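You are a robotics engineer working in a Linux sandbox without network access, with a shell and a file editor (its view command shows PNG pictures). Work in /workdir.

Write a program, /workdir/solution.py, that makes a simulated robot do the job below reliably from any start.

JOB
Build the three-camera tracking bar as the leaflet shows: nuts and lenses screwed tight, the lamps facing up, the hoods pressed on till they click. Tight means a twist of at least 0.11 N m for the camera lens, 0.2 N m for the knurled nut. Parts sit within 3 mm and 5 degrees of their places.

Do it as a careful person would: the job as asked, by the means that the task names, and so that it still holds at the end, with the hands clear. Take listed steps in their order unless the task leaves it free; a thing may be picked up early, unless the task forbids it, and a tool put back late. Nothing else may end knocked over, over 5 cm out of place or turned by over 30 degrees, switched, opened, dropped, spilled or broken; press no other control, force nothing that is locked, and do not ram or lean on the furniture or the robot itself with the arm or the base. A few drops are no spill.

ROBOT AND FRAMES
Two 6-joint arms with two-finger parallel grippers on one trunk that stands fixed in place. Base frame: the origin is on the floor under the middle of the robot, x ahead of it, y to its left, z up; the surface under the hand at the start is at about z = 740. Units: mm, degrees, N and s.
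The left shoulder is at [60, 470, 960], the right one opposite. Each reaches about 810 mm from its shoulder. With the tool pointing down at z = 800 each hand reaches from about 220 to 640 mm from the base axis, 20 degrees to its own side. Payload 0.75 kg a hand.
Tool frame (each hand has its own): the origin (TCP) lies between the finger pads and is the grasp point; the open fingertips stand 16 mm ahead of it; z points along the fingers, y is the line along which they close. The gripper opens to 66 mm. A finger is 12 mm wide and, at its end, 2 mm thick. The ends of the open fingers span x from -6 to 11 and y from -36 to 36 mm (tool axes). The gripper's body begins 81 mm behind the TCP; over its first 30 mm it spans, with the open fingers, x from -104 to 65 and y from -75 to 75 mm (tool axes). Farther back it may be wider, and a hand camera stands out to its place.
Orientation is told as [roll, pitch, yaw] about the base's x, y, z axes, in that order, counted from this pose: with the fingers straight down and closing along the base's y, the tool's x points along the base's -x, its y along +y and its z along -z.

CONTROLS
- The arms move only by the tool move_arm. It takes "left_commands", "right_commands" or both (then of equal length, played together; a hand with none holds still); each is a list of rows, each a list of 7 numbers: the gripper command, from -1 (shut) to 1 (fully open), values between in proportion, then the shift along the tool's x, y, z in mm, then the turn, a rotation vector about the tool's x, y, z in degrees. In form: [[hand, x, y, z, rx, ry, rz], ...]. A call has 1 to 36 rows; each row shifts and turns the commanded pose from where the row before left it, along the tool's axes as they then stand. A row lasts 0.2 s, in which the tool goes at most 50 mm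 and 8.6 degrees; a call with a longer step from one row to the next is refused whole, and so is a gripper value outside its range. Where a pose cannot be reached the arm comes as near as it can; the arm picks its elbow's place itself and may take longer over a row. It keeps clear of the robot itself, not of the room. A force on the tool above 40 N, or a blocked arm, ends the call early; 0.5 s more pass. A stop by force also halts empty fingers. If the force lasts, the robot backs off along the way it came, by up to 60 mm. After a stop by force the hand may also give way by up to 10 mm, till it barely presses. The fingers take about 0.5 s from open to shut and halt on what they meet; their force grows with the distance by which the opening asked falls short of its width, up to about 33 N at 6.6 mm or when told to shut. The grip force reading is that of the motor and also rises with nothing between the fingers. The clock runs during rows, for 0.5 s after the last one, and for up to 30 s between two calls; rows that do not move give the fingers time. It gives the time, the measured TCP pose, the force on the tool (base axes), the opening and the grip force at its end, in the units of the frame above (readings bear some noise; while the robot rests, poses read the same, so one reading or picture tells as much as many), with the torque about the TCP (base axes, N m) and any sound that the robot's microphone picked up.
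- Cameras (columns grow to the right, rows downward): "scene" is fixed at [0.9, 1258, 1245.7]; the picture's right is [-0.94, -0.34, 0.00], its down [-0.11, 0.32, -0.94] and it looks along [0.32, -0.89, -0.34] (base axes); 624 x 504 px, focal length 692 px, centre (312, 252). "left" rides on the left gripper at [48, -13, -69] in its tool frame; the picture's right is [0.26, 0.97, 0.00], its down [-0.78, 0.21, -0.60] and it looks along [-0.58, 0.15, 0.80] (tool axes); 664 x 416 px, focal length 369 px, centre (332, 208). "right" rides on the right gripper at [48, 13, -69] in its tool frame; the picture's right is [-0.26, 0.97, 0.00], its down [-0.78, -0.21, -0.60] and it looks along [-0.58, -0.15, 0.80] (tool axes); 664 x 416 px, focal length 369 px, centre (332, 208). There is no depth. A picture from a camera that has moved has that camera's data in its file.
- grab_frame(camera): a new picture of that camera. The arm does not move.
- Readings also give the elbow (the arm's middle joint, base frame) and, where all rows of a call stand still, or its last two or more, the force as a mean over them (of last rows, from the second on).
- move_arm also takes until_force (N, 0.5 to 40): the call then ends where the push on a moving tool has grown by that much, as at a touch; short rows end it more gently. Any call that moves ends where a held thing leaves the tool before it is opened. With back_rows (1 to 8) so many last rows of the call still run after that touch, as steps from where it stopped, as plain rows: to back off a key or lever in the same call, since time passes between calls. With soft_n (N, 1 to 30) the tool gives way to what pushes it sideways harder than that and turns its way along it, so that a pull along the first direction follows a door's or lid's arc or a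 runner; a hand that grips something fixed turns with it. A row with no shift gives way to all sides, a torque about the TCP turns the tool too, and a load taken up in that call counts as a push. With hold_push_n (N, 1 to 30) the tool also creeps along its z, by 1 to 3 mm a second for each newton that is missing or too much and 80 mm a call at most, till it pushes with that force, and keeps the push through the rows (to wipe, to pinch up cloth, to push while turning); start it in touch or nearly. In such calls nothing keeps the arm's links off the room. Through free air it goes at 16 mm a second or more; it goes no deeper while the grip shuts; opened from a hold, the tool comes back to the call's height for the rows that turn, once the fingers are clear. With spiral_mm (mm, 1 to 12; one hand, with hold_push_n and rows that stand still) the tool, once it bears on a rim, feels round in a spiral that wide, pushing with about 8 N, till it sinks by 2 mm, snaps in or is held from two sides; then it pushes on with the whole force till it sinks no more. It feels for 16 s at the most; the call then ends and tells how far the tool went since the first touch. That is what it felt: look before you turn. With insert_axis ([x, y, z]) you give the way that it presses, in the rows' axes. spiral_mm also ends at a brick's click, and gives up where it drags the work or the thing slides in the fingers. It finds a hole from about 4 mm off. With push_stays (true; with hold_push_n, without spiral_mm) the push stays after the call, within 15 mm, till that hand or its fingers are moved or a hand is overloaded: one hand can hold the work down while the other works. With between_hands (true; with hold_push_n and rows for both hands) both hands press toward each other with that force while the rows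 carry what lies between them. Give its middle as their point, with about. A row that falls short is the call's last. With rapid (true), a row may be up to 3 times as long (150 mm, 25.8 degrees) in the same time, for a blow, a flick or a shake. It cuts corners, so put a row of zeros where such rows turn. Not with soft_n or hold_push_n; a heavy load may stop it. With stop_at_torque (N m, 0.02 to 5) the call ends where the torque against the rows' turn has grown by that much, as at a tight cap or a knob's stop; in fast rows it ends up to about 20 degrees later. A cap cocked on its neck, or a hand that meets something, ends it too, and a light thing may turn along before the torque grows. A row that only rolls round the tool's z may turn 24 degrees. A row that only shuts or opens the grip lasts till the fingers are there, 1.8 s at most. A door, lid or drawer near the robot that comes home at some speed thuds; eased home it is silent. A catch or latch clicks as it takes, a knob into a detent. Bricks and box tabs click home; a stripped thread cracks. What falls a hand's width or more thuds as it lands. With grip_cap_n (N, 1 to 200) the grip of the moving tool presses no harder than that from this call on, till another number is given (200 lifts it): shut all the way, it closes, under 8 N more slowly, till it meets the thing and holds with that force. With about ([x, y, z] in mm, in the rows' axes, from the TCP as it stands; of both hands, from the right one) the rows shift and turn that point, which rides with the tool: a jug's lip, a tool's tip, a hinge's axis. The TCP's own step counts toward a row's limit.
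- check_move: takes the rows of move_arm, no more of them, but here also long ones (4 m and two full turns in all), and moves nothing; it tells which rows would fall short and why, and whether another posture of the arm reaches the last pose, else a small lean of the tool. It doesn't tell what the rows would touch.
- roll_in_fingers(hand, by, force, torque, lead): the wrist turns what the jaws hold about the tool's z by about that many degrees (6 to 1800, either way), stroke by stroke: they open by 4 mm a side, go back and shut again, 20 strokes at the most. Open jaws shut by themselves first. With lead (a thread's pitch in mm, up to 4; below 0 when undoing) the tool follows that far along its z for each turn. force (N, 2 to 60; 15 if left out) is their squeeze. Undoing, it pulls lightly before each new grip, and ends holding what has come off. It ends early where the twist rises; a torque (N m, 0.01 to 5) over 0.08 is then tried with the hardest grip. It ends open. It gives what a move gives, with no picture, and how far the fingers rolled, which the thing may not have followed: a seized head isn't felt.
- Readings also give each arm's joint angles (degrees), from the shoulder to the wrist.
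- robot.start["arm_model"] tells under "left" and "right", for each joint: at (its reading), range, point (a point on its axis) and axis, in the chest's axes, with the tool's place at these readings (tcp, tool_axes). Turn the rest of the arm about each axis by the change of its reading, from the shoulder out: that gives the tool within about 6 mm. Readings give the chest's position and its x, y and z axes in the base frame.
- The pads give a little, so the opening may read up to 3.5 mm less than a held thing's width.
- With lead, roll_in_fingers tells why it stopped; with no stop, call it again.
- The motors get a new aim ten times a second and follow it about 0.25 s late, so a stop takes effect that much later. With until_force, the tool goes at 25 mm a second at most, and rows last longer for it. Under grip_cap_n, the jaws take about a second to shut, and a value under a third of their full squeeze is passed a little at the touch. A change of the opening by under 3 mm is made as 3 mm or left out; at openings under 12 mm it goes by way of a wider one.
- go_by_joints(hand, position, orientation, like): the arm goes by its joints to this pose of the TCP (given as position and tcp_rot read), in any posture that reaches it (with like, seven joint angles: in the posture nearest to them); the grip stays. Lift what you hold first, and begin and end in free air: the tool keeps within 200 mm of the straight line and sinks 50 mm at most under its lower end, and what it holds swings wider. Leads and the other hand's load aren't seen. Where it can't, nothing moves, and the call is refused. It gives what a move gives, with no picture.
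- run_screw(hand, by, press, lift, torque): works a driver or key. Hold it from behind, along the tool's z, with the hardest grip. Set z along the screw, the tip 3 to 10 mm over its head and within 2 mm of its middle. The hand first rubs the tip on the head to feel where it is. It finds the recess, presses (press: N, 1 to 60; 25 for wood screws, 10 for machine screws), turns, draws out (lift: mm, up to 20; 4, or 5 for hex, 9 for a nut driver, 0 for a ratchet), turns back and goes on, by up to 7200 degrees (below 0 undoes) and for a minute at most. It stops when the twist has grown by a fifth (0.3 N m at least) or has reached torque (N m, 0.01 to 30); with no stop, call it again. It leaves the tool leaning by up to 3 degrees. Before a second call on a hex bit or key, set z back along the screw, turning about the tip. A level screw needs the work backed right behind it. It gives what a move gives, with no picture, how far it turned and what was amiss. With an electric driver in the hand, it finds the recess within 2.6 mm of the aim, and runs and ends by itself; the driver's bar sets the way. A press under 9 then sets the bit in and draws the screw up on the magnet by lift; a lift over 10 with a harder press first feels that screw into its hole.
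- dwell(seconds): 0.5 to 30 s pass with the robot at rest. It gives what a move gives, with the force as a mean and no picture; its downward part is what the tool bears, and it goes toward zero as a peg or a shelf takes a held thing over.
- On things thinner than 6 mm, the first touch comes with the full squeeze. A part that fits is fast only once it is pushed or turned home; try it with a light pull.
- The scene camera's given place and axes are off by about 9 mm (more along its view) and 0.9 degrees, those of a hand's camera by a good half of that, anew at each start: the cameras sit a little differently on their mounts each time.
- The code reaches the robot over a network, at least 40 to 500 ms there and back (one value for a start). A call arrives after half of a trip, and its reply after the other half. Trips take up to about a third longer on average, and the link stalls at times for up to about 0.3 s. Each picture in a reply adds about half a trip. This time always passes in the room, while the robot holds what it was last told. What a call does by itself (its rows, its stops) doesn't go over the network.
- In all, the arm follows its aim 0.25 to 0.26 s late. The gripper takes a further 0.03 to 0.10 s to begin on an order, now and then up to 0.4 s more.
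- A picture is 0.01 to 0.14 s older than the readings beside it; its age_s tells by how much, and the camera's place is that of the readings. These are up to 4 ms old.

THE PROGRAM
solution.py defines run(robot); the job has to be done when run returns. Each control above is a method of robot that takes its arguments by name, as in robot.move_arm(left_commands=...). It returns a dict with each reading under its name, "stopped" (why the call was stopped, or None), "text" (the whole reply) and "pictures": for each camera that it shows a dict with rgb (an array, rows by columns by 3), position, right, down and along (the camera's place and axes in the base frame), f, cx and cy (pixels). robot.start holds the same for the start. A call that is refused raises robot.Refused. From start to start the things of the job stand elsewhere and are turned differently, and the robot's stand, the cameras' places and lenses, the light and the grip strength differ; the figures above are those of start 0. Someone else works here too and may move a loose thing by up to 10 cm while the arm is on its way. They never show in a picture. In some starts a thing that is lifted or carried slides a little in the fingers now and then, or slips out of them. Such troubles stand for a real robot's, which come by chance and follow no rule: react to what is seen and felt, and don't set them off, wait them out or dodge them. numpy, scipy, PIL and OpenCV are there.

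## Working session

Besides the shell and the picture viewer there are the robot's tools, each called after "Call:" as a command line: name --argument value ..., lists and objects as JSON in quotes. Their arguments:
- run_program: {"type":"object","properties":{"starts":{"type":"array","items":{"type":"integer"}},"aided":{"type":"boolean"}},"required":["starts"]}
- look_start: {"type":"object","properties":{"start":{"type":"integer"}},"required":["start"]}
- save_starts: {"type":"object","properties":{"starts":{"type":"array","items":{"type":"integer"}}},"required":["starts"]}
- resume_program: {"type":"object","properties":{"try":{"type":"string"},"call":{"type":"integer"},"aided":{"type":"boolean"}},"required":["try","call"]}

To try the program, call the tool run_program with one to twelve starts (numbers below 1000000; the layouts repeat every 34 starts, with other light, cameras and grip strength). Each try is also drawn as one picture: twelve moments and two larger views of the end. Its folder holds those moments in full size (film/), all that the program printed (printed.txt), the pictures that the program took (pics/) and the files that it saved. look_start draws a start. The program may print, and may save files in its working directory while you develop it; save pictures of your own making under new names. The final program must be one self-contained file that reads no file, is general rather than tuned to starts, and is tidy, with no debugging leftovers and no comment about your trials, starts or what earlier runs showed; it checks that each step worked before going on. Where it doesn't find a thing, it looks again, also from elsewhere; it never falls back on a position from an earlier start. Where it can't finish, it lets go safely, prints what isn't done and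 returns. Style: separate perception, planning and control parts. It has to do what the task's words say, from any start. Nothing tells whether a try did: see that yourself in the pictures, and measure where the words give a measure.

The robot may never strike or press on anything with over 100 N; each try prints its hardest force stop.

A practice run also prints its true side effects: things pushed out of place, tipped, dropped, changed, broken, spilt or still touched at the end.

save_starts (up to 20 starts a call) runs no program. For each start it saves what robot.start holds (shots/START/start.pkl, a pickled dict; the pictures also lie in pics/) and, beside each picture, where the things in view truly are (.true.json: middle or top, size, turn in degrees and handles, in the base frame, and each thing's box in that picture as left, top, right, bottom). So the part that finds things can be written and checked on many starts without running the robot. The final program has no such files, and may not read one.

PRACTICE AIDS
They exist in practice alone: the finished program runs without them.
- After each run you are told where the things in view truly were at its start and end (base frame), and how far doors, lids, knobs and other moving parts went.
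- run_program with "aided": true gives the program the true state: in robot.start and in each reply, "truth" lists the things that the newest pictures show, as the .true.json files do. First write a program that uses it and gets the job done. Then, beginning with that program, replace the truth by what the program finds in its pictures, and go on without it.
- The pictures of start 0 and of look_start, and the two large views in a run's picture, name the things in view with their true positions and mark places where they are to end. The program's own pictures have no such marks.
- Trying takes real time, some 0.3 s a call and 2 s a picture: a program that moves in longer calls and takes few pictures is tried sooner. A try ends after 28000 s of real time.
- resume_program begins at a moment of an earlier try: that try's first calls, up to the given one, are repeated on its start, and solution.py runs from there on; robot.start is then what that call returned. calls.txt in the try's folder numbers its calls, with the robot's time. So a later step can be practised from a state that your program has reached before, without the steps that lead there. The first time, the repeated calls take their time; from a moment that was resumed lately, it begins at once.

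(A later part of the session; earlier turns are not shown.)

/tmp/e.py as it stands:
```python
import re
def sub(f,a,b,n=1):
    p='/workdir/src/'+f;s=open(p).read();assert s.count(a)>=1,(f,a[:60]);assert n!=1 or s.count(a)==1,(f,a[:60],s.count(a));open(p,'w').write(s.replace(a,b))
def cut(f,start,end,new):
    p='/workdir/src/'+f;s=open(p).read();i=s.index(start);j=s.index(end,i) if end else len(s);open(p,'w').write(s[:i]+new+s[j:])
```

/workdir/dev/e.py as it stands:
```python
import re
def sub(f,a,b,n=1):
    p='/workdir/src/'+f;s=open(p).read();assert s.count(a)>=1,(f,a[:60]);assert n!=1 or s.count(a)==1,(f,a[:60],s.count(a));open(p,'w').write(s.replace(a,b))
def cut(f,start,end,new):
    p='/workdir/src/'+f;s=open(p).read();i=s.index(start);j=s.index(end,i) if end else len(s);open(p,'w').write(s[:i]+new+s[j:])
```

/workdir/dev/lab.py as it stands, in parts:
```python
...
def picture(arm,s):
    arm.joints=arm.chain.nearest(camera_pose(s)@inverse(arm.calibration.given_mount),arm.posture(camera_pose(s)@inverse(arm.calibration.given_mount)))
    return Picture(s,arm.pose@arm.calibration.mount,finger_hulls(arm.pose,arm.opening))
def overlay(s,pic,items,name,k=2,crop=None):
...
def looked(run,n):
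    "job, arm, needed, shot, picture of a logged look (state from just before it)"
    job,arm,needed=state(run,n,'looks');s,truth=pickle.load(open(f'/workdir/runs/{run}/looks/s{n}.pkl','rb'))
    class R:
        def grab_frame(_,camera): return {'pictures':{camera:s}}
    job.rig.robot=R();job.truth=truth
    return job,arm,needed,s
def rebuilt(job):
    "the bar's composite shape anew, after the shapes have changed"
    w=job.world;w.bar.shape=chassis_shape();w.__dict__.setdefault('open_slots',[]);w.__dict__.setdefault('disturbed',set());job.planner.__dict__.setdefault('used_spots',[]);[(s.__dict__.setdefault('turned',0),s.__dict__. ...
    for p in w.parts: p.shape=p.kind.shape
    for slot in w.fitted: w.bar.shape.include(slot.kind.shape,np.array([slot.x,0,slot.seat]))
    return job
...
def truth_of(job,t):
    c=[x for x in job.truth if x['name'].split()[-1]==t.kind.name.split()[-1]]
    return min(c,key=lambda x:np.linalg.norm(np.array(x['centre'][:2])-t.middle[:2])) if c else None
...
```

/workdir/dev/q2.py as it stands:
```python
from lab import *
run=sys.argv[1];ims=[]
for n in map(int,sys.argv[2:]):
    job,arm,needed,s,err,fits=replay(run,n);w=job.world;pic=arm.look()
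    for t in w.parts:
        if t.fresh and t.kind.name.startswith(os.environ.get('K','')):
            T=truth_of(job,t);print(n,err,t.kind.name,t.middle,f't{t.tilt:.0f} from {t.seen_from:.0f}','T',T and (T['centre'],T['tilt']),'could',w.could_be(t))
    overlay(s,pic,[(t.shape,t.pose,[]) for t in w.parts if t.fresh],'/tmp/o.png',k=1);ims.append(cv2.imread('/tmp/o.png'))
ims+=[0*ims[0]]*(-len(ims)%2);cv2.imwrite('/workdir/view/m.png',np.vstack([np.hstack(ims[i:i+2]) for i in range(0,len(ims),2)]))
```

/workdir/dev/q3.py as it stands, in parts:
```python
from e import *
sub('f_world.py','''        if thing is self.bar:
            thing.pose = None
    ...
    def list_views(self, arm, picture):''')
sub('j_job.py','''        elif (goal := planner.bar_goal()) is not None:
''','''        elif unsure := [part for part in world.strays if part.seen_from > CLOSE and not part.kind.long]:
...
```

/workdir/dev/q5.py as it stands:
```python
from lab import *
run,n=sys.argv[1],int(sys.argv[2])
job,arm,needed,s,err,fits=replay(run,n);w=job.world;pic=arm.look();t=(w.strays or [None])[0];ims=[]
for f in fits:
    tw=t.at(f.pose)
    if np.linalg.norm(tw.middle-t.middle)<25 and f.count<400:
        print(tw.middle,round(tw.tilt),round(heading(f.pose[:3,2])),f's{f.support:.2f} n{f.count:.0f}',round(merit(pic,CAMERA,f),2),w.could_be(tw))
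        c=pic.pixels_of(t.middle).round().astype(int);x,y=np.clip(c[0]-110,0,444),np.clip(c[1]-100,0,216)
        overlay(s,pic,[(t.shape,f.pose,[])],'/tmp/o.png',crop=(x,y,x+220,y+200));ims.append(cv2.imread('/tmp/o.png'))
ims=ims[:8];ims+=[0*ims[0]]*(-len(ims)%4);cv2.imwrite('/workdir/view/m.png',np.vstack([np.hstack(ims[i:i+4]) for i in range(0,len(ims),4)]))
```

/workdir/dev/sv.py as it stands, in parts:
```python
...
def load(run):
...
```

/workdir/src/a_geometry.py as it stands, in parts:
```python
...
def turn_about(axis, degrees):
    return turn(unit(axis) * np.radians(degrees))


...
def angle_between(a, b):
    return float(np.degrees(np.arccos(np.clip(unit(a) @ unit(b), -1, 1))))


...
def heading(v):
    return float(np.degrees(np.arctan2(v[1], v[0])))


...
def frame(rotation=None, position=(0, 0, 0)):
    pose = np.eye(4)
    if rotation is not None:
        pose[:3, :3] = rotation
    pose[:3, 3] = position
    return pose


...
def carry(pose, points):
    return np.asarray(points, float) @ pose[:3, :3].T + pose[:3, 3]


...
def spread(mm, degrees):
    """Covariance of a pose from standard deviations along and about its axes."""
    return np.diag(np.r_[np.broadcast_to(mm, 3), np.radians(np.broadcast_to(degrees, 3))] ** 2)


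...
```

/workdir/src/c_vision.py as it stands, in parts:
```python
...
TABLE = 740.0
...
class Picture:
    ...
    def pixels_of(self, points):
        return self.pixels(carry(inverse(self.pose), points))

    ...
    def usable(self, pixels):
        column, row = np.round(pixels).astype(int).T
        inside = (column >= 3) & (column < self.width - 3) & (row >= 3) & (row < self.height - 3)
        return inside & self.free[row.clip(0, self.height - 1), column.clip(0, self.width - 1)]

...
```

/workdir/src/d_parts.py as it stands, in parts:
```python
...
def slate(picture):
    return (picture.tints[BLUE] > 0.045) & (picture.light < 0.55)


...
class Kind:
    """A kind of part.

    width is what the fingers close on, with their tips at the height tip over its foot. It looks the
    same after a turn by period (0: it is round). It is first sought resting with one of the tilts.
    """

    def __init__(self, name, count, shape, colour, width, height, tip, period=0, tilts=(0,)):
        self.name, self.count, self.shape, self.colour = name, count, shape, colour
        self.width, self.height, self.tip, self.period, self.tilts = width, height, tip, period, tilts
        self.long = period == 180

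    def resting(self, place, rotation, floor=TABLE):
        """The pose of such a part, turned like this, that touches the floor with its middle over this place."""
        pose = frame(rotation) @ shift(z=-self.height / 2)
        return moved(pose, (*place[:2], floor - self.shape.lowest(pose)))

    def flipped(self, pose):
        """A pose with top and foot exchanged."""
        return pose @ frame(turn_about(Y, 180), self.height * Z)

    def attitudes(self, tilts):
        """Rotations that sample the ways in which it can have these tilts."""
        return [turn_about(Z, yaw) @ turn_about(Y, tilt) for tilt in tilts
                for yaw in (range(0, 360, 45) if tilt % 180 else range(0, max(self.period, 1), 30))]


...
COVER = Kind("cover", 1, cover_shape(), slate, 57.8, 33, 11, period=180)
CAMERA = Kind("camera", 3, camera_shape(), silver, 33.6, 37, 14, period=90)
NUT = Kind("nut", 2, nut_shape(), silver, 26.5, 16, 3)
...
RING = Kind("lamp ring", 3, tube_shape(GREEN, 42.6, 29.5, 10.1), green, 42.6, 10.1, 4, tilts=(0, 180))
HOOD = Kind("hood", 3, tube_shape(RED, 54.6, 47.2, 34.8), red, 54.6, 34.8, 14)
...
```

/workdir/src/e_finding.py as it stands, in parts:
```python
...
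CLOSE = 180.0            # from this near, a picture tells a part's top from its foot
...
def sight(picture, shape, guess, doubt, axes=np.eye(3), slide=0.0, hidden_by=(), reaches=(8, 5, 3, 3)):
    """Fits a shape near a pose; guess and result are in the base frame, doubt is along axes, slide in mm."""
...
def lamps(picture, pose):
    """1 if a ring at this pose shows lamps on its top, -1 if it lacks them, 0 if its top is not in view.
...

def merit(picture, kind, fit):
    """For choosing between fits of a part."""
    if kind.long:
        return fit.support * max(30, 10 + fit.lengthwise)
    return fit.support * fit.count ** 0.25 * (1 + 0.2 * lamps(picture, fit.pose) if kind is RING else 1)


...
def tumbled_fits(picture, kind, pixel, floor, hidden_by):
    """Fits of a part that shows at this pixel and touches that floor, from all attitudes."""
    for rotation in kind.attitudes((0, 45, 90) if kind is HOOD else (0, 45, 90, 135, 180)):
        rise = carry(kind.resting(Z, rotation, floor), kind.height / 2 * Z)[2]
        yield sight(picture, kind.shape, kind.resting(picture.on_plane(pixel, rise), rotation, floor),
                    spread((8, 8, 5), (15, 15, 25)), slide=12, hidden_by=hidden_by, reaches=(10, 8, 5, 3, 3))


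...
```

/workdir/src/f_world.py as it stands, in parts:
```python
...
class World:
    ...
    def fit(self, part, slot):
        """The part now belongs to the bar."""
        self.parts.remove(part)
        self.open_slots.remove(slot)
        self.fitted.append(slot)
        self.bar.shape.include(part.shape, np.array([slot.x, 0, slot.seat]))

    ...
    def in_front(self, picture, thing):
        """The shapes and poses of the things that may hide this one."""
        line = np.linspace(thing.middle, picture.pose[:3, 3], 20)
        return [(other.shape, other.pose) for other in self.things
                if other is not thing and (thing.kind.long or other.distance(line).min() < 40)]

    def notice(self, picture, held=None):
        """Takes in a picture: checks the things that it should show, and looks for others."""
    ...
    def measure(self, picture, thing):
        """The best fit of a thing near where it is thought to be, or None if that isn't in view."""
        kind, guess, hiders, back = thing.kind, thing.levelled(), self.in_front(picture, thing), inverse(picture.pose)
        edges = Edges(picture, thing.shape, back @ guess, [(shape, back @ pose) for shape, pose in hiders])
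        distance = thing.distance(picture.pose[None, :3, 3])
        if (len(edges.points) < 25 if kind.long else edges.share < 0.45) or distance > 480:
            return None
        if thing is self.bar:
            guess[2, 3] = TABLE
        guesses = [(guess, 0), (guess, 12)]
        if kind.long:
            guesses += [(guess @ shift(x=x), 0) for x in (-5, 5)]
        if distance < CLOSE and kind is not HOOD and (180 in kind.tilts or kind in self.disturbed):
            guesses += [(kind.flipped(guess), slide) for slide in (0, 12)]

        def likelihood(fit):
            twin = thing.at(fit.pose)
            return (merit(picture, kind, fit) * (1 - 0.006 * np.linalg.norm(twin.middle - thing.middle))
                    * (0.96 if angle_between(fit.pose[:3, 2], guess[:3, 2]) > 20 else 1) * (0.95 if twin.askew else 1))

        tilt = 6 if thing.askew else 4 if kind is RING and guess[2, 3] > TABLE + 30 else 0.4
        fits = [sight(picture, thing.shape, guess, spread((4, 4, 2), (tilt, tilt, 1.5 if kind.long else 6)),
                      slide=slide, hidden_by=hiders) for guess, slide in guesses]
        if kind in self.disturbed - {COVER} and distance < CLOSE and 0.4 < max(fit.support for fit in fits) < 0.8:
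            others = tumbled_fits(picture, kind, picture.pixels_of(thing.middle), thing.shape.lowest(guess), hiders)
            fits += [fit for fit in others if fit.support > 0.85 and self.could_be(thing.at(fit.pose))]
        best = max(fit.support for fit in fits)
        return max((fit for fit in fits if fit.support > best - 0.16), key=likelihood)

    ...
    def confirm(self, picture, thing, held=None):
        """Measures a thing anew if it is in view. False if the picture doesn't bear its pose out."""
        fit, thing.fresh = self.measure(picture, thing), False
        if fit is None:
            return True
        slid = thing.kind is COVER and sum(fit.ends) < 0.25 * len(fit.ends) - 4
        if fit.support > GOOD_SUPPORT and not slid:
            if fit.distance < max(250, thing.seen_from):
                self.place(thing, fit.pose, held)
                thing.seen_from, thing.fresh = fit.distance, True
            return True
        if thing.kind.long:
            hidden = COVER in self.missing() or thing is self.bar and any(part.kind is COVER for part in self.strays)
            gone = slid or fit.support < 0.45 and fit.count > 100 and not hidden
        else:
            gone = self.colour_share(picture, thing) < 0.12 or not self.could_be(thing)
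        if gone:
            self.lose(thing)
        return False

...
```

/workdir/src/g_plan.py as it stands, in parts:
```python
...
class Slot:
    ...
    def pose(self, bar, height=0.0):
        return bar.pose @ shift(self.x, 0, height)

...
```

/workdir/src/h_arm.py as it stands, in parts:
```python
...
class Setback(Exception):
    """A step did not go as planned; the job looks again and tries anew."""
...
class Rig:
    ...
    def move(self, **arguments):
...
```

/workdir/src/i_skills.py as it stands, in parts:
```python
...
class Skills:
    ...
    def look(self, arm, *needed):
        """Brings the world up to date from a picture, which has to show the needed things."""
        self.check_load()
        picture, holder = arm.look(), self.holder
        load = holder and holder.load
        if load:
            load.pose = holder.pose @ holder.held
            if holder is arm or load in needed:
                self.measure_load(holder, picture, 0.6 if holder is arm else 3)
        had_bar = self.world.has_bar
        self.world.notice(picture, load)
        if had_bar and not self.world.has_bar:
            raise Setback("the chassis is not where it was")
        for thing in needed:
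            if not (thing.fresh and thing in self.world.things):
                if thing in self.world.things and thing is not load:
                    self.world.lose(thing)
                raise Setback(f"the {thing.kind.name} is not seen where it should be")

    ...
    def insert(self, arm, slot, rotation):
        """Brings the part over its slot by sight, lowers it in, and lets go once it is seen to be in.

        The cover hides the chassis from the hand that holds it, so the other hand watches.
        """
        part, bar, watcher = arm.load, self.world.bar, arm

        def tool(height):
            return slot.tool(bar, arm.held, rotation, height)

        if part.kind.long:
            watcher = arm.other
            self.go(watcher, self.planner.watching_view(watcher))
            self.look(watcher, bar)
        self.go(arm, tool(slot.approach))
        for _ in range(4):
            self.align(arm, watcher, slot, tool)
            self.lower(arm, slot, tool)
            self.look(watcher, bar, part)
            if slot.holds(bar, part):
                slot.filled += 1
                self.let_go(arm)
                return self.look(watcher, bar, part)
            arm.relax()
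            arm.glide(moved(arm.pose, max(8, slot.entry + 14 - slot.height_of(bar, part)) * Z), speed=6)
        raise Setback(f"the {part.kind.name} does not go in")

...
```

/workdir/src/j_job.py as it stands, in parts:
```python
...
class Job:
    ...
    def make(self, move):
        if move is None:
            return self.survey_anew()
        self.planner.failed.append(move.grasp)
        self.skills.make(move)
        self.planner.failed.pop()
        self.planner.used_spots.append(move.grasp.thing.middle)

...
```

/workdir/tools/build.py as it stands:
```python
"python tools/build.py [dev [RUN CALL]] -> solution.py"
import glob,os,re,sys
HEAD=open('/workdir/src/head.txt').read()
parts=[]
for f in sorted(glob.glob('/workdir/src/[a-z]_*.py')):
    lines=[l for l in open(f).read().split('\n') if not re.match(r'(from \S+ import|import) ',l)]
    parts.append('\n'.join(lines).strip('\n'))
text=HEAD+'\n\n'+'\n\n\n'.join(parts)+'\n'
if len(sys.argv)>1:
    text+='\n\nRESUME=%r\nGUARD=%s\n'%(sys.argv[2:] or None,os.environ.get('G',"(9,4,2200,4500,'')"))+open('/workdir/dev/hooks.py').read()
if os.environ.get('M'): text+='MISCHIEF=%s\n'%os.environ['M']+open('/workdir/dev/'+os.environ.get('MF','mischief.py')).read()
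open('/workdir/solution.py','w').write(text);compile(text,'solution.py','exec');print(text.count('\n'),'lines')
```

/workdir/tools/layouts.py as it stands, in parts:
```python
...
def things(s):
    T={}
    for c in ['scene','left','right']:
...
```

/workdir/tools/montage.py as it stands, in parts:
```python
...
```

View /workdir/view/m.png

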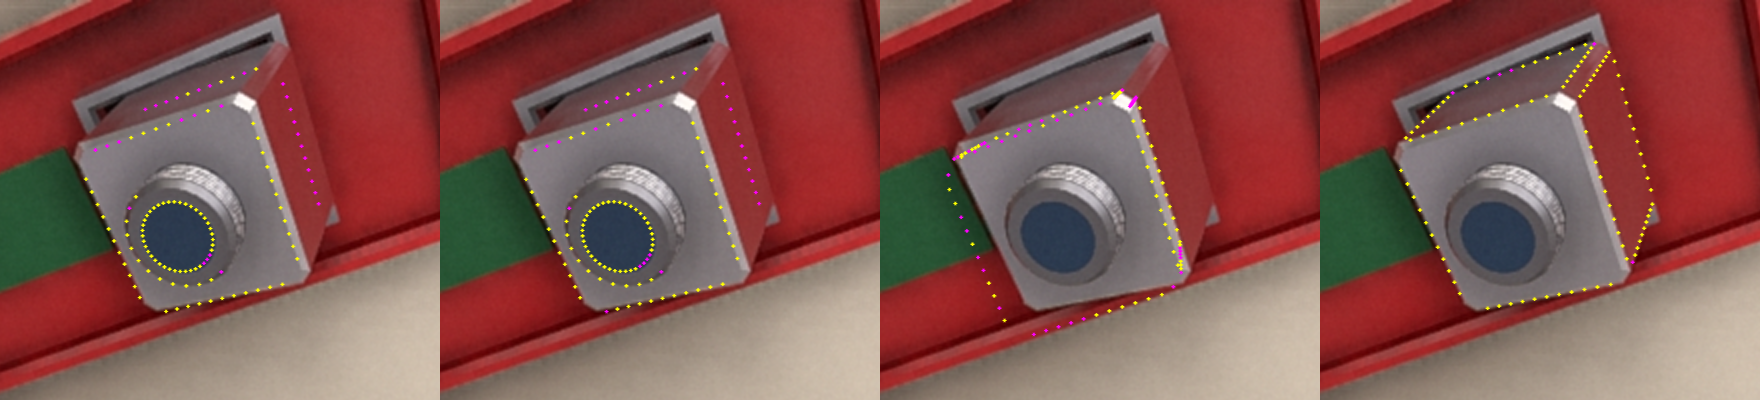

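```bash
cd /workdir/dev && cat > q6.py <<'E'
from e import *
sub('e_finding.py','''def merit(picture, kind, fit):
    """For choosing between fits of a part."""
    if kind.long:
        return fit.support * max(30, 10 + fit.lengthwise)
    return fit.support * fit.count ** 0.25 * (1 + 0.2 * lamps(picture, fit.pose) if kind is RING else 1)
''','''def glass(picture, pose):
    """Whether a camera at this pose shows its glass."""
    pixel = picture.pixels_of(carry(pose, [CAMERA.height * Z])).clip(-9, 9999)
    column, row = pixel[0].astype(int)
    facing = angle_between(picture.pose[:3, 3] - pose[:3, 3], pose[:3, 2]) < 70
    return bool(facing and picture.usable(pixel)[0] and slate(picture)[row, column])


def merit(picture, kind, fit):
    """For choosing between fits of a part."""
    if kind.long:
        return fit.support * max(30, 10 + fit.lengthwise)
    marks = lamps(picture, fit.pose) if kind is RING else kind is CAMERA and glass(picture, fit.pose)
    return fit.support * fit.count ** 0.25 * (1 + 0.2 * marks)
''')
sub('d_parts.py','''        """A pose with top and foot exchanged."""
        return pose @ frame(turn_about(Y, 180), self.height * Z)
''','''        """A pose with the top and foot of its body exchanged."""
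        return pose @ frame(turn_about(Y, 180), (self.height - self.boss) * Z)
''')
sub('d_parts.py','''    width is what the fingers close on, with their tips at the height tip over its foot. It looks the
    same after a turn by period (0: it is round). It is first sought resting with one of the tilts.
    """

    def __init__(self, name, count, shape, colour, width, height, tip, period=0, tilts=(0,)):
        self.name, self.count, self.shape, self.colour = name, count, shape, colour
        self.width, self.height, self.tip, self.period, self.tilts = width, height, tip, period, tilts
        self.long = period == 180
''','''    width is what the fingers close on, with their tips at the height tip over its foot. Of its height,
    boss stands out of its body. It looks the same after a turn by period (0: it is round). It is first
    sought resting with one of the tilts.
    """

    def __init__(self, name, count, shape, colour, width, height, tip, period=0, tilts=(0,), boss=0.0):
        self.name, self.count, self.shape, self.colour = name, count, shape, colour
        self.width, self.height, self.tip, self.period, self.tilts = width, height, tip, period, tilts
        self.long, self.boss = period == 180, boss
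''')
sub('d_parts.py','33.6, 37, 14, period=90)','33.6, 37, 14, period=90, boss=8.6)')
E
python q6.py; grep -n "def usable" -A8 ../src/c_vision.py; python q5.py 039_start149 98; K=cam python q2.py 038_start149 96 212 227 244 246 248 250 252 254 256 258 260
```

```text
256:    def usable(self, pixels):
257-        column, row = np.round(pixels).astype(int).T
258-        inside = (column >= 3) & (column < self.width - 3) & (row >= 3) & (row < self.height - 3)
259-        return inside & self.free[row.clip(0, self.height - 1), column.clip(0, self.width - 1)]
260-
261-    def sample(self, pixels):
262-        pixels = pixels.astype(np.float32)
263-        return cv2.remap(self.layers, pixels[..., 0], pixels[..., 1], cv2.INTER_LINEAR, borderMode=cv2.BORDER_REPLICATE)
264-
[441.5 199.3 766.3] 15 -106 s0.83 n100 3.17 True
[441.5 199.4 766.4] 15 -107 s0.82 n101 3.12 True
[442.6 202.6 758.9] 161 62 s0.55 n93 1.71 True
[440.1 204.  762.7] 159 76 s0.62 n112 2.03 True
96 None camera [445.6 197.8 763. ] t14 from 321 T ([443.0, 202.0, 773.0], 17) could True
212 None camera [435.6 320.7 752.3] t93 from 369 T ([439.0, 316.0, 757.0], 90) could True
227 None camera [436.7 315.3 757.6] t90 from 103 T ([439.0, 316.0, 757.0], 90) could True
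244 None camera [384.1 399.8 754.9] t90 from 107 T ([389.0, 400.0, 757.0], 90) could True
246 None camera [384.5 399.7 758.1] t90 from 104 T ([389.0, 400.0, 757.0], 90) could True
248 None camera [385.3 399.4 759.1] t90 from 106 T ([389.0, 400.0, 757.0], 90) could True
250 None camera [387.4 403.3 752.2] t174 from 105 T ([389.0, 400.0, 757.0], 90) could True
254 None camera [387.1 403.7 761.4] t168 from 104 T ([389.0, 400.0, 757.0], 90) could True
256 None camera [380.8 401.2 747. ] t169 from 112 T ([389.0, 400.0, 757.0], 90) could False
258 None camera [387.5 404.  753.5] t177 from 104 T ([389.0, 400.0, 757.0], 90) could True
260 None camera [381.1 400.6 751.2] t180 from 106 T ([389.0, 400.0, 757.0], 90) could True
```

```bash
cd /workdir/dev && cat > q7.py <<'E'
from e import *
sub('e_finding.py','''(0, 45, 90) if kind is HOOD else''','''(0, 45, 90) if kind in (HOOD, CAMERA) else''')
sub('f_world.py','''        if distance < CLOSE and kind is not HOOD and (180 in kind.tilts or kind in self.disturbed):
''','''        reversible = thing.lying if kind is CAMERA else 180 in kind.tilts or kind in self.disturbed - {HOOD}
        if distance < CLOSE and reversible:
''')
sub('f_world.py','''        tilt = 6 if thing.askew else 4 if kind is RING and guess[2, 3] > TABLE + 30 else 0.4
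        fits = [sight(picture, thing.shape, guess, spread((4, 4, 2), (tilt, tilt, 1.5 if kind.long else 6)),
                      slide=slide, hidden_by=hiders) for guess, slide in guesses]
''','''        tilt = 6 if thing.askew else 4 if kind is RING and guess[2, 3] > TABLE + 30 else 0.4
        doubt = spread((4, 4, 6 if thing.askew else 2), (tilt, tilt, 1.5 if kind.long else 6))
        fits = [sight(picture, thing.shape, guess, doubt, slide=slide, hidden_by=hiders) for guess, slide in guesses]
''')
E
python q7.py; python q5.py 039_start149 98; sed -n 290,365p ../src/c_vision.py
```

```text
[439.2 200.9 771.7] 16 -100 s0.84 n109 3.26 True
[438.1 201.7 774. ] 17 -97 s0.88 n119 3.5 True
        profiles = sum(self.picture.sample(line + k * side) for k in (-1.2, 0, 1.2)).transpose(2, 0, 1) / 3
        brightness = ndimage.uniform_filter1d(profiles[LIGHT], 15, axis=1, mode="nearest")[:, 1:-1] + 0.25
        slopes = (profiles[..., 2:] - profiles[..., :-2]) / brightness
        mixed = np.sqrt(9 * (slopes[:3] ** 2).sum(0) + slopes[3] ** 2)
        glass, black = np.maximum([slopes[BLUE], -slopes[BLUE]], -0.3 * slopes[LIGHT])
        slopes = np.concatenate([slopes, [mixed, glass, black]])[self.channels, np.arange(len(line))]
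        return slopes * (self.signs / CUE_STEP[self.channels])[:, None]

    def match(self, reach):
        """Offset along each normal to the likeliest edge, and that edge's strength."""
        strength = self.strengths(reach + 1)
        left, mid, right = strength[:, :-2], strength[:, 1:-1], strength[:, 2:]
        steps = np.arange(-reach, reach + 1)
        merit = np.where((mid >= left) & (mid > right), np.sqrt(mid.clip(0, 3)), 0)
        best = (merit * np.exp(-(steps / reach) ** 2)).argmax(1)
        left, mid, right, merit = (a[np.arange(len(best)), best] for a in (left, mid, right, merit))
        offsets = steps[best] + ((left - right) / np.minimum(left - 2 * mid + right, -1e-6) / 2).clip(-0.5, 0.5)
        open_view = self.picture.usable(self.pixels + offsets[:, None] * self.normals)
        return offsets, merit ** 2 * open_view

    def best_slide(self, reach, step=2):
        """The shift in the picture, up to reach pixels, at which most edges fall on edges."""
        strength = ndimage.maximum_filter1d(self.strengths(int(1.42 * reach) + 2).clip(0, 1), step + 1, axis=1)
        steps = np.arange(-reach, reach + 1, step)
        slides = np.stack(np.meshgrid(steps, steps), -1).reshape(-1, 2)
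        index = np.round(self.normals @ slides.T).astype(int) + strength.shape[1] // 2
        merit = np.take_along_axis(strength, index, 1).mean(0)
        return slides[(merit * (1 - 0.1 * (slides ** 2).sum(1) / reach ** 2)).argmax()]

    def jacobian(self, pose):
        """Where the points fall along their normals at this pose, and how a step of it moves them."""
        seen = carry(pose, self.points)
        offsets = ((self.picture.pixels(seen) - self.pixels) * self.normals).sum(1)
        slope = np.c_[self.normals, -(self.normals * seen[:, :2]).sum(1) / seen[:, 2]]
        slope = (slope * self.picture.f / seen[:, 2:]) @ pose[:3, :3]
        return offsets, np.hstack([slope, np.cross(self.points, slope)])


class Fit:
    """A shape's fitted pose. Of its edge points, count (a share of all) are in view, and support agree.

    For a long thing, ends tells how well each point in view on its ends agrees, and lengthwise
    how much of what agrees would move in the picture if it slid along its length.
    """

    def __init__(self, pose, information=None, support=0.0, count=0, share=0.0, ends=(), lengthwise=0.0):
        self.pose, self.support, self.count, self.share = pose, support, count, share
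        self.ends, self.lengthwise = ends, lengthwise
        self.information = np.zeros((6, 6)) if information is None else information


def fit_shape(picture, shape, guess, doubt, slide=0, reaches=(8, 5, 3, 3), hidden_by=()):
    """Fits a shape's edges to a picture. guess is in the camera's frame, doubt its covariance."""
    pose, prior = guess, np.linalg.inv(doubt)
    for round_, reach in enumerate(((slide,) if slide else ()) + tuple(reaches)):
        edges = Edges(picture, shape, pose, hidden_by)
        if len(edges.points) < 12:
            return Fit(guess)
        if slide and round_ == 0:
            wanted, clear = edges.normals @ edges.best_slide(slide), np.ones(len(edges.points))
        else:
            wanted, clear = edges.match(reach)
        trust = clear.clip(0, 1) * (clear > 0.2) * min(1.0, 60 / len(clear))
        for scale in (reach, reach / 2, reach / 3, reach / 4):
            offsets, jacobian = edges.jacobian(pose)
            miss = wanted - offsets
            weights = trust / (1 + (miss / np.maximum(scale, shape.looseness * edges.pixels_per_mm)) ** 2) ** 2
            information = jacobian.T @ (jacobian * weights[:, None])
            pull = jacobian.T @ (weights * miss) + prior @ step_of(inverse(pose) @ guess)
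            pose = pose @ nudge(np.linalg.solve(information + prior, pull))
    near = np.abs(wanted - edges.jacobian(pose)[0]) < np.maximum(1.3, (0.45 + 0.7 * shape.looseness) * edges.pixels_per_mm)
    shown = (2 * clear).clip(0, 1)
    count = np.where(edges.faint, shown, 1).sum()
    ends = (near * shown)[(np.abs(edges.points[:, 0]) > 204.5) & (edges.faint == 0)]
    return Fit(pose, information, float(near @ shown / max(count, 12)), count, edges.share, ends,
               near * shown @ np.abs(jacobian[:, 0]))
```

```bash
cd /workdir && G="(9,5,400,900,'cover')" python tools/build.py dev 038_start149 96
```

```text
2684 lines
```

Call:
resume_program --try "038_start149" --call 96 --aided true

```text
start 149: the program ran to its end; ended at 361 s after 64 calls; force stops 0; side effects: none; picture: runs/040_start149/film.png
truly, at the start (base frame, mm): tracker chassis middle [445.0, 57.0, 770.0], turned -93.0 degrees; tracker cover middle [591.0, 77.0, 758.0], turned -97.0 degrees; tracker camera middle [311.0, 174.0, 758.0], turned 126.0 degrees; lamp ring middle [550.0, -268.0, 745.0], turned -3.0 degrees; tracker camera middle [542.0, 371.0, 758.0], turned -117.0 degrees; lamp ring middle [445.0, -355.0, 745.0], turned 73.0 degrees; tracker camera middle [431.0, 442.0, 758.0], turned 178.0 degrees; lamp ring middle [347.0, -325.0, 745.0], turned 33.0 degrees; camera lens middle [340.0, 312.0, 754.0], turned -61.0 degrees; lens hood middle [342.0, -63.0, 758.0], turned -17.0 degrees; camera lens middle [496.0, 509.0, 754.0], turned 143.0 degrees; lens hood middle [402.0, -242.0, 758.0], turned -96.0 degrees; camera lens middle [538.0, 447.0, 754.0], turned 38.0 degrees; lens hood middle [669.0, -384.0, 758.0], turned -29.0 degrees; knurled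 nut middle [460.0, 344.0, 748.0], turned -64.0 degrees; knurled nut middle [362.0, -163.0, 748.0], turned 171.0 degrees
truly, at the end (base frame, mm): tracker chassis middle [444.0, 42.0, 770.0], turned -90.0 degrees; tracker cover middle [591.0, 77.0, 758.0], turned -97.0 degrees; tracker camera middle [444.0, -118.0, 769.0], turned 90.0 degrees; lamp ring middle [550.0, -268.0, 745.0], turned -3.0 degrees; tracker camera middle [444.0, 42.0, 769.0], turned -90.0 degrees; lamp ring middle [445.0, -355.0, 745.0], turned 73.0 degrees; tracker camera middle [444.0, 202.0, 769.0], turned -90.0 degrees; lamp ring middle [347.0, -325.0, 745.0], turned 33.0 degrees; camera lens middle [340.0, 312.0, 754.0], turned -61.0 degrees; lens hood middle [342.0, -63.0, 758.0], turned -17.0 degrees; camera lens middle [496.0, 509.0, 754.0], turned 143.0 degrees; lens hood middle [402.0, -242.0, 758.0], turned -96.0 degrees; camera lens middle [538.0, 447.0, 754.0], turned 38.0 degrees; lens hood middle [669.0, -384.0, 758.0], turned -29.0 degrees; knurled nut middle [460.0, 344.0, 748.0], turned -64.0 degrees; knurled nut middle [362.0, -163.0, 748.0], turned 171.0 degrees
dev abort
```

```bash
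cd /workdir; grep -v 'sink\|press\|rel \|settle' runs/040_start149/out.txt | cut -c1-200 | head -40
```

```text
== call 96 t 0 real 1 step camera x2 missing []
    look 98 l 
== call 98 t 237 real 7 step camera x2 missing []
  MOVE left camera [438.7 201.3 772.2] lean -30 twist 0 yaw -89 -> down [383.2 400.  761. ] yaw -20
    look 100 l camera s0.91 [439.4 201.6 774.9] y-0.3 t18.8 |T [443.0, 202.0, 773.0] y180.0 t17
    taken open 33.0 off [ 1.2 -0.2  0.2] F [ 2.1 -2.1 -0.6]
    look 106 l camera s0.93 [383.8 398.  788.7] y70.4 t4.7 |T [388.0, 398.0, 788.0] y-110.0 t4
    look 112 l 
== call 112 t 269 real 53 step camera x2 missing []
  MOVE left camera [383.6 399.4 757.3] lean 0 twist 0 yaw -19 -> ('slot', 160.0) [439.  202.3 770.2] yaw 0
    look 114 l camera s0.95 [383.2 399.2 758.5] y69.4 t0.3 |T [388.0, 400.0, 758.0] y-111.0 t0
    taken open 33.0 off [ 0.6 -1.2  0.2] F [3.1 0.3 3.2]
    look 120 l chassis s0.86 [437.9  42.  748.5] y89.7 t0.2 |T [444.0, 42.0, 770.0] y-90.0 t0 ; camera s1.00 [437.9 204.9 796.3] y89.8 t0.6 |T [444.0, 206.0, 796.0] y-90.0 t1
    look 126 l chassis s0.83 [437.5  42.1 748.7] y89.6 t0.2 |T [444.0, 42.0, 770.0] y-90.0 t0 ; camera s1.00 [437.7 202.7 784.4] y89.4 t0.5 |T [444.0, 203.0, 784.0] y-90.0 t0
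    look 132 l chassis s0.83 [437.6  41.8 747.5] y89.6 t0.3 |T [444.0, 42.0, 770.0] y-90.0 t0 ; camera s1.00 [438.5 201.7 769.6] y89.3 t0.1 |T [444.0, 203.0, 770.0] y-90.0 t0
    look 136 l chassis s0.87 [437.7  42.1 748.4] y89.7 t0.2 |T [444.0, 42.0, 770.0] y-90.0 t0 ; camera s0.98 [437.9 201.8 771. ] y89.7 t0.1 |T [444.0, 202.0, 769.0] y-90.0 t0
== call 136 t 314 real 136 step camera x2 missing []
== call 136 t 314 real 136 step camera x1 missing []
  MOVE left camera [534.8 371.6 758.3] lean 0 twist 0 yaw -26 -> ('slot', 0.0) [437.8  42.1 770.4] yaw -0
    look 138 l camera s0.97 [536.4 371.  758.5] y63.4 t0.2 |T [542.0, 371.0, 758.0] y-117.0 t0
    taken open 33.0 off [ 0.9  0.3 -0.3] F [-4.4  1.6  3.3]
    look 144 l chassis s0.89 [437.6  42.2 748. ] y89.7 t0.2 |T [444.0, 42.0, 770.0] y-90.0 t0 ; camera s0.99 [440.4  45.4 793.9] y89.5 t0.8 |T [447.0, 46.0, 793.0] y-91.0 t1
    look 150 l chassis s0.92 [437.6  42.3 747.9] y89.7 t0.2 |T [444.0, 42.0, 770.0] y-90.0 t0 ; camera s0.99 [437.2  42.8 784.8] y89.5 t0.4 |T [444.0, 43.0, 784.0] y-91.0 t0
    look 156 l chassis s0.92 [438.1  42.2 748.1] y89.6 t0.2 |T [444.0, 42.0, 770.0] y-90.0 t0 ; camera s0.99 [438.   42.2 770. ] y89.5 t0.1 |T [444.0, 42.0, 769.0] y-91.0 t0
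    look 160 l chassis s0.89 [437.7  42.4 748.1] y89.7 t0.1 |T [444.0, 42.0, 770.0] y-90.0 t0 ; camera s0.99 [437.6  41.9 770.9] y89.7 t0.1 |T [444.0, 42.0, 769.0] y-90.0 t0
== call 160 t 360 real 213 step camera x1 missing []
== call 160 t 360 real 213 step cover x1 missing []
ABORT
END calls 160 t 360 real 213
```

```bash
cd /workdir/dev && mkdir -p ../backup/c13b && cp ../src/*.py ../src/head.txt ../backup/c13b/ && (timeout 500 python simplan.py $(seq 0 33) > /tmp/sp.txt 2>&1 &) ; R=$(ls ../runs | grep -E '^035' | tr '\n' ' '); timeout 400 python m1.py '' 9 $R 2>&1 | cut -c1-220 | tail -30; sleep 30; cut -c1-90 /tmp/sp.txt | awk '{printf "%s %s %s %s | ", $1,$2,$3,$4}'
```

```text
start78 757 ['ERR the chassis is not where it was', "LOST ['chassis', 'lens']"]
187 looks 0.63 s each; slow [('60', 593, 3.7), ('60', 871, 3.5), ('60', 916, 2.6), ('80', 531, 3.8)]
0 ok 24 4s | 1 ok 21 3s | 2 ok 25 4s | 3 ok 23 5s | 4 ok 22 4s | 5 ok 28 6s | 6 ok 25 5s | 7 ok 22 4s | 8 ok 23 4s | 9 ok 22 4s | 10 ok 24 5s | left [('ring', 318.0, -94.0, | 11 STUCK no nut | 12 ok 23 4s | 13 ok 22 4s | 14 ok 27 6s | 15 ok 24 4s | 16 ok 25 6s | 17 ok 23 4s | 18 ok 28 6s | 19 ok 27 7s | 20 ok 22 4s | 21 ok 23 5s | 22 ok 21 4s | 23 ok 28 6s | 24 ok 27 6s | 25 ok 22 4s | 26 ok 27 5s | 27 ok 25 5s | 28 ok 24 5s | 29 ok 23 4s | 30 ok 25 5s | 31 ok 27 5s | 
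```

```bash
cd /workdir/dev && tail -3 /tmp/sp.txt | cut -c1-100; grep -B1 '^11 ' /tmp/sp.txt | cut -c1-400; grep -n -B6 -A6 'look 757 ' ../runs/035_start78/out.txt | cut -c1-200; python - <<'E'
import sys;sys.path.insert(0,'/workdir/tools')
from layouts import things
print([t['name'] for t in things(11)])
E
```

```text
32 ok 24 5s [] DSIIIDIIIRIRIRIIIISISISI
   left [('ring', 425.0, -483.0, -25), ('ring', 555.0, -526.0, -44), ('ring', 343.0, -306.0, 121), (
33 STUCK no nut is found 11 3s ['nut'] S:meraL0(379,111>428,320) D:ssisR0>437,-120 S:meraL0(428,320>
   left [('ring', 318.0, -94.0, -27), ('ring', 384.0, -413.0, 55), ('ring', 402.0, -229.0, -129), ('lens', 608.0, 289.0, -132), ('hood', 607.0, -427.0, 132), ('lens', 453.0, 369.0, -149), ('hood', 558.0, -326.0, -112), ('lens', 688.0, 326.0, -85), ('hood', 296.0, -347.0, 130)] nx 296.0
11 STUCK no nut is found 6 1s ['nut'] S:meraL0(307,171>311,20) I:meraR0 I:meraL0 I:meraL0 D:overR10>515,-40 I:overR30
413-  MOVE left lens [359.8 400.5 752.8] lean -30 twist 0 yaw 33 -> down [389.  400.  759.6] yaw -60
414-    look 749 l lens s0.85 [362.6 396.5 755.9] y31.3 t90.0 |T [358.0, 405.0, 754.0] y32.0 t90
415-      settle 2 calls [-0.7 -0.6 -1.1]
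416-      sink True [439.7  77.8  18.4] [439.6  78.3  14.6] F [-2.8  0.5  2.5]
417-    taken open 26.5 off [0.1 0.2 2.7] F [-1.9  0.9  4.8]
418-    - gone chassis lost
419:    look 757 l lens s1.00 [387.3 401.6 785.5] y-59.2 t15.9 |T [379.0, 407.0, 785.0] y120.0 t18
420-      press 3  ->  F [ 1.1 -1.1  2.7]
421-    look 763 l 
422-== call 763 t 1568 real 2500 step lens x1 missing ['chassis']
423-    look 766 r 
424-== call 766 t 1577 real 2512 step lens x1 missing ['chassis']
425-    + new chassis s0.00 [437.3 -42.8 745.9] y89.3 t0.2 |T [442.0, -34.0, 770.0] y-90.0 t0Traceback (most recent call last):
  File "<stdin>", line 3, in <module>
  File "/workdir/tools/layouts.py", line 7, in things
    for t in json.load(open(f'shots/{s}/pics/000_{c}.true.json'))['things']:
                       ~~~~^^^^^^^^^^^^^^^^^^^^^^^^^^^^^^^^^^^^^
FileNotFoundError: [Errno 2] No such file or directory: 'shots/11/pics/000_scene.true.json'
```

```bash
cd /workdir/dev && grep -l 'gone chassis' ../runs/03[4-8]*/out.txt | while read f; do echo $f $(grep -A3 'gone chassis' $f | grep -o 'look [0-9]* [lr]' | awk '{print $2}' | tr '\n' ' '); done; cat > q8.py <<'E'
from lab import *
ims=[]
for a in sys.argv[1:]:
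    run,n=a.split(':');job,arm,needed,s=looked(run,int(n));rebuilt(job);w=job.world;pic=arm.look()
    H=job.skills.holder
    if H: H.load.pose=H.pose@H.held
    f=w.measure(pic,w.bar);T=truth_of(job,w.bar)
    print(a,f and f's{f.support:.2f} n{f.count:.0f} share{f.share:.2f} d{f.distance:.0f}',w.bar.middle,round(heading(w.bar.pose[:3,0]),1),T and (T['centre'],T['yaw']))
    overlay(s,pic,[(w.bar.shape,w.bar.pose,w.in_front(pic,w.bar))],'/tmp/o.png',k=1);ims.append(cv2.imread('/tmp/o.png'))
ims+=[0*ims[0]]*(-len(ims)%2);cv2.imwrite('/workdir/view/m.png',np.vstack([np.hstack(ims[i:i+2]) for i in range(0,len(ims),2)]))
E
python q8.py 035_start78:757 038_start150:137
```

```text
../runs/034_start48/out.txt 124 180
../runs/035_start67/out.txt 437
../runs/035_start78/out.txt 757 763
../runs/037_start117/out.txt 229 231 233
../runs/037_start122/out.txt 192 194 196
../runs/037_start124/out.txt 166 168 170
../runs/037_start126/out.txt 264 267 269
../runs/038_start149/out.txt 126
../runs/038_start150/out.txt 137
../runs/038_start156/out.txt 175
035_start78:757 s0.03 n107 share0.19 d307 [439.7 -41.  747.7] 89.2 ([442.0, -34.0, 770.0], -90.0)
038_start150:137 s0.17 n216 share0.33 d113 [438.5  44.8 746.2] 87.6 ([468.0, 38.0, 770.0], -101.0)
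```

View /workdir/view/m.png

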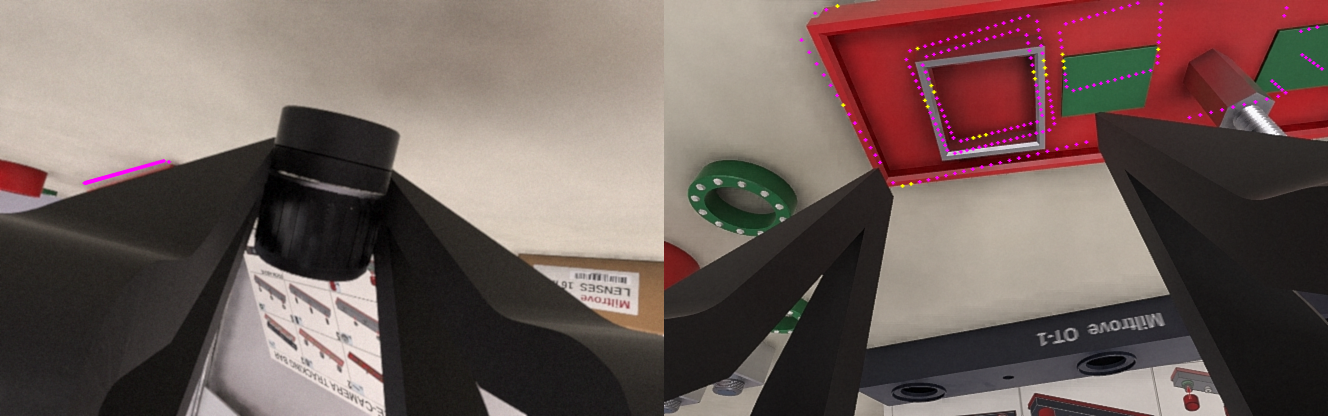

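```bash
cd /workdir/dev && cat > q9.py <<'E'
from e import *
sub('i_skills.py','''        had_bar = self.world.has_bar
        self.world.notice(picture, load)
        if had_bar and not self.world.has_bar:
            raise Setback("the chassis is not where it was")
''','''        self.world.notice(picture, load)
''')
sub('i_skills.py','''        if part.kind.long:
            watcher = arm.other
''','''        if not self.world.has_bar:
            raise Setback("the chassis is not where it was")
        if part.kind.long:
            watcher = arm.other
''')
sub('j_job.py','self.planner.used_spots.append(move.grasp.thing.middle)','self.planner.used_spots.append((move.tool @ move.grasp.held)[:3, 3])')
sub('f_world.py','fit.support < 0.45 and fit.count > 100 and not hidden','fit.support < 0.45 and fit.count > 100 and fit.share > 0.25 and not hidden')
E
python q9.py; grep -n "used_spots" ../src/*.py | cut -c1-170; cd .. && cp src/*.py backup/c13b/ && G="(14,7,2600,9000,'')" python tools/build.py dev
```

```text
../src/g_plan.py:183:        self.views, self.failed, self.used_spots = [], [], []
../src/g_plan.py:324:                 + 25 * sum(np.linalg.norm((spots - used)[:, :2], axis=1) < 45 for used in self.used_spots[:-1]))
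../src/j_job.py:113:        self.rig.clicked, self.planner.failed, self.planner.used_spots = False, [], []
../src/j_job.py:121:        self.planner.used_spots.append((move.tool @ move.grasp.held)[:3, 3])
2683 lines
```

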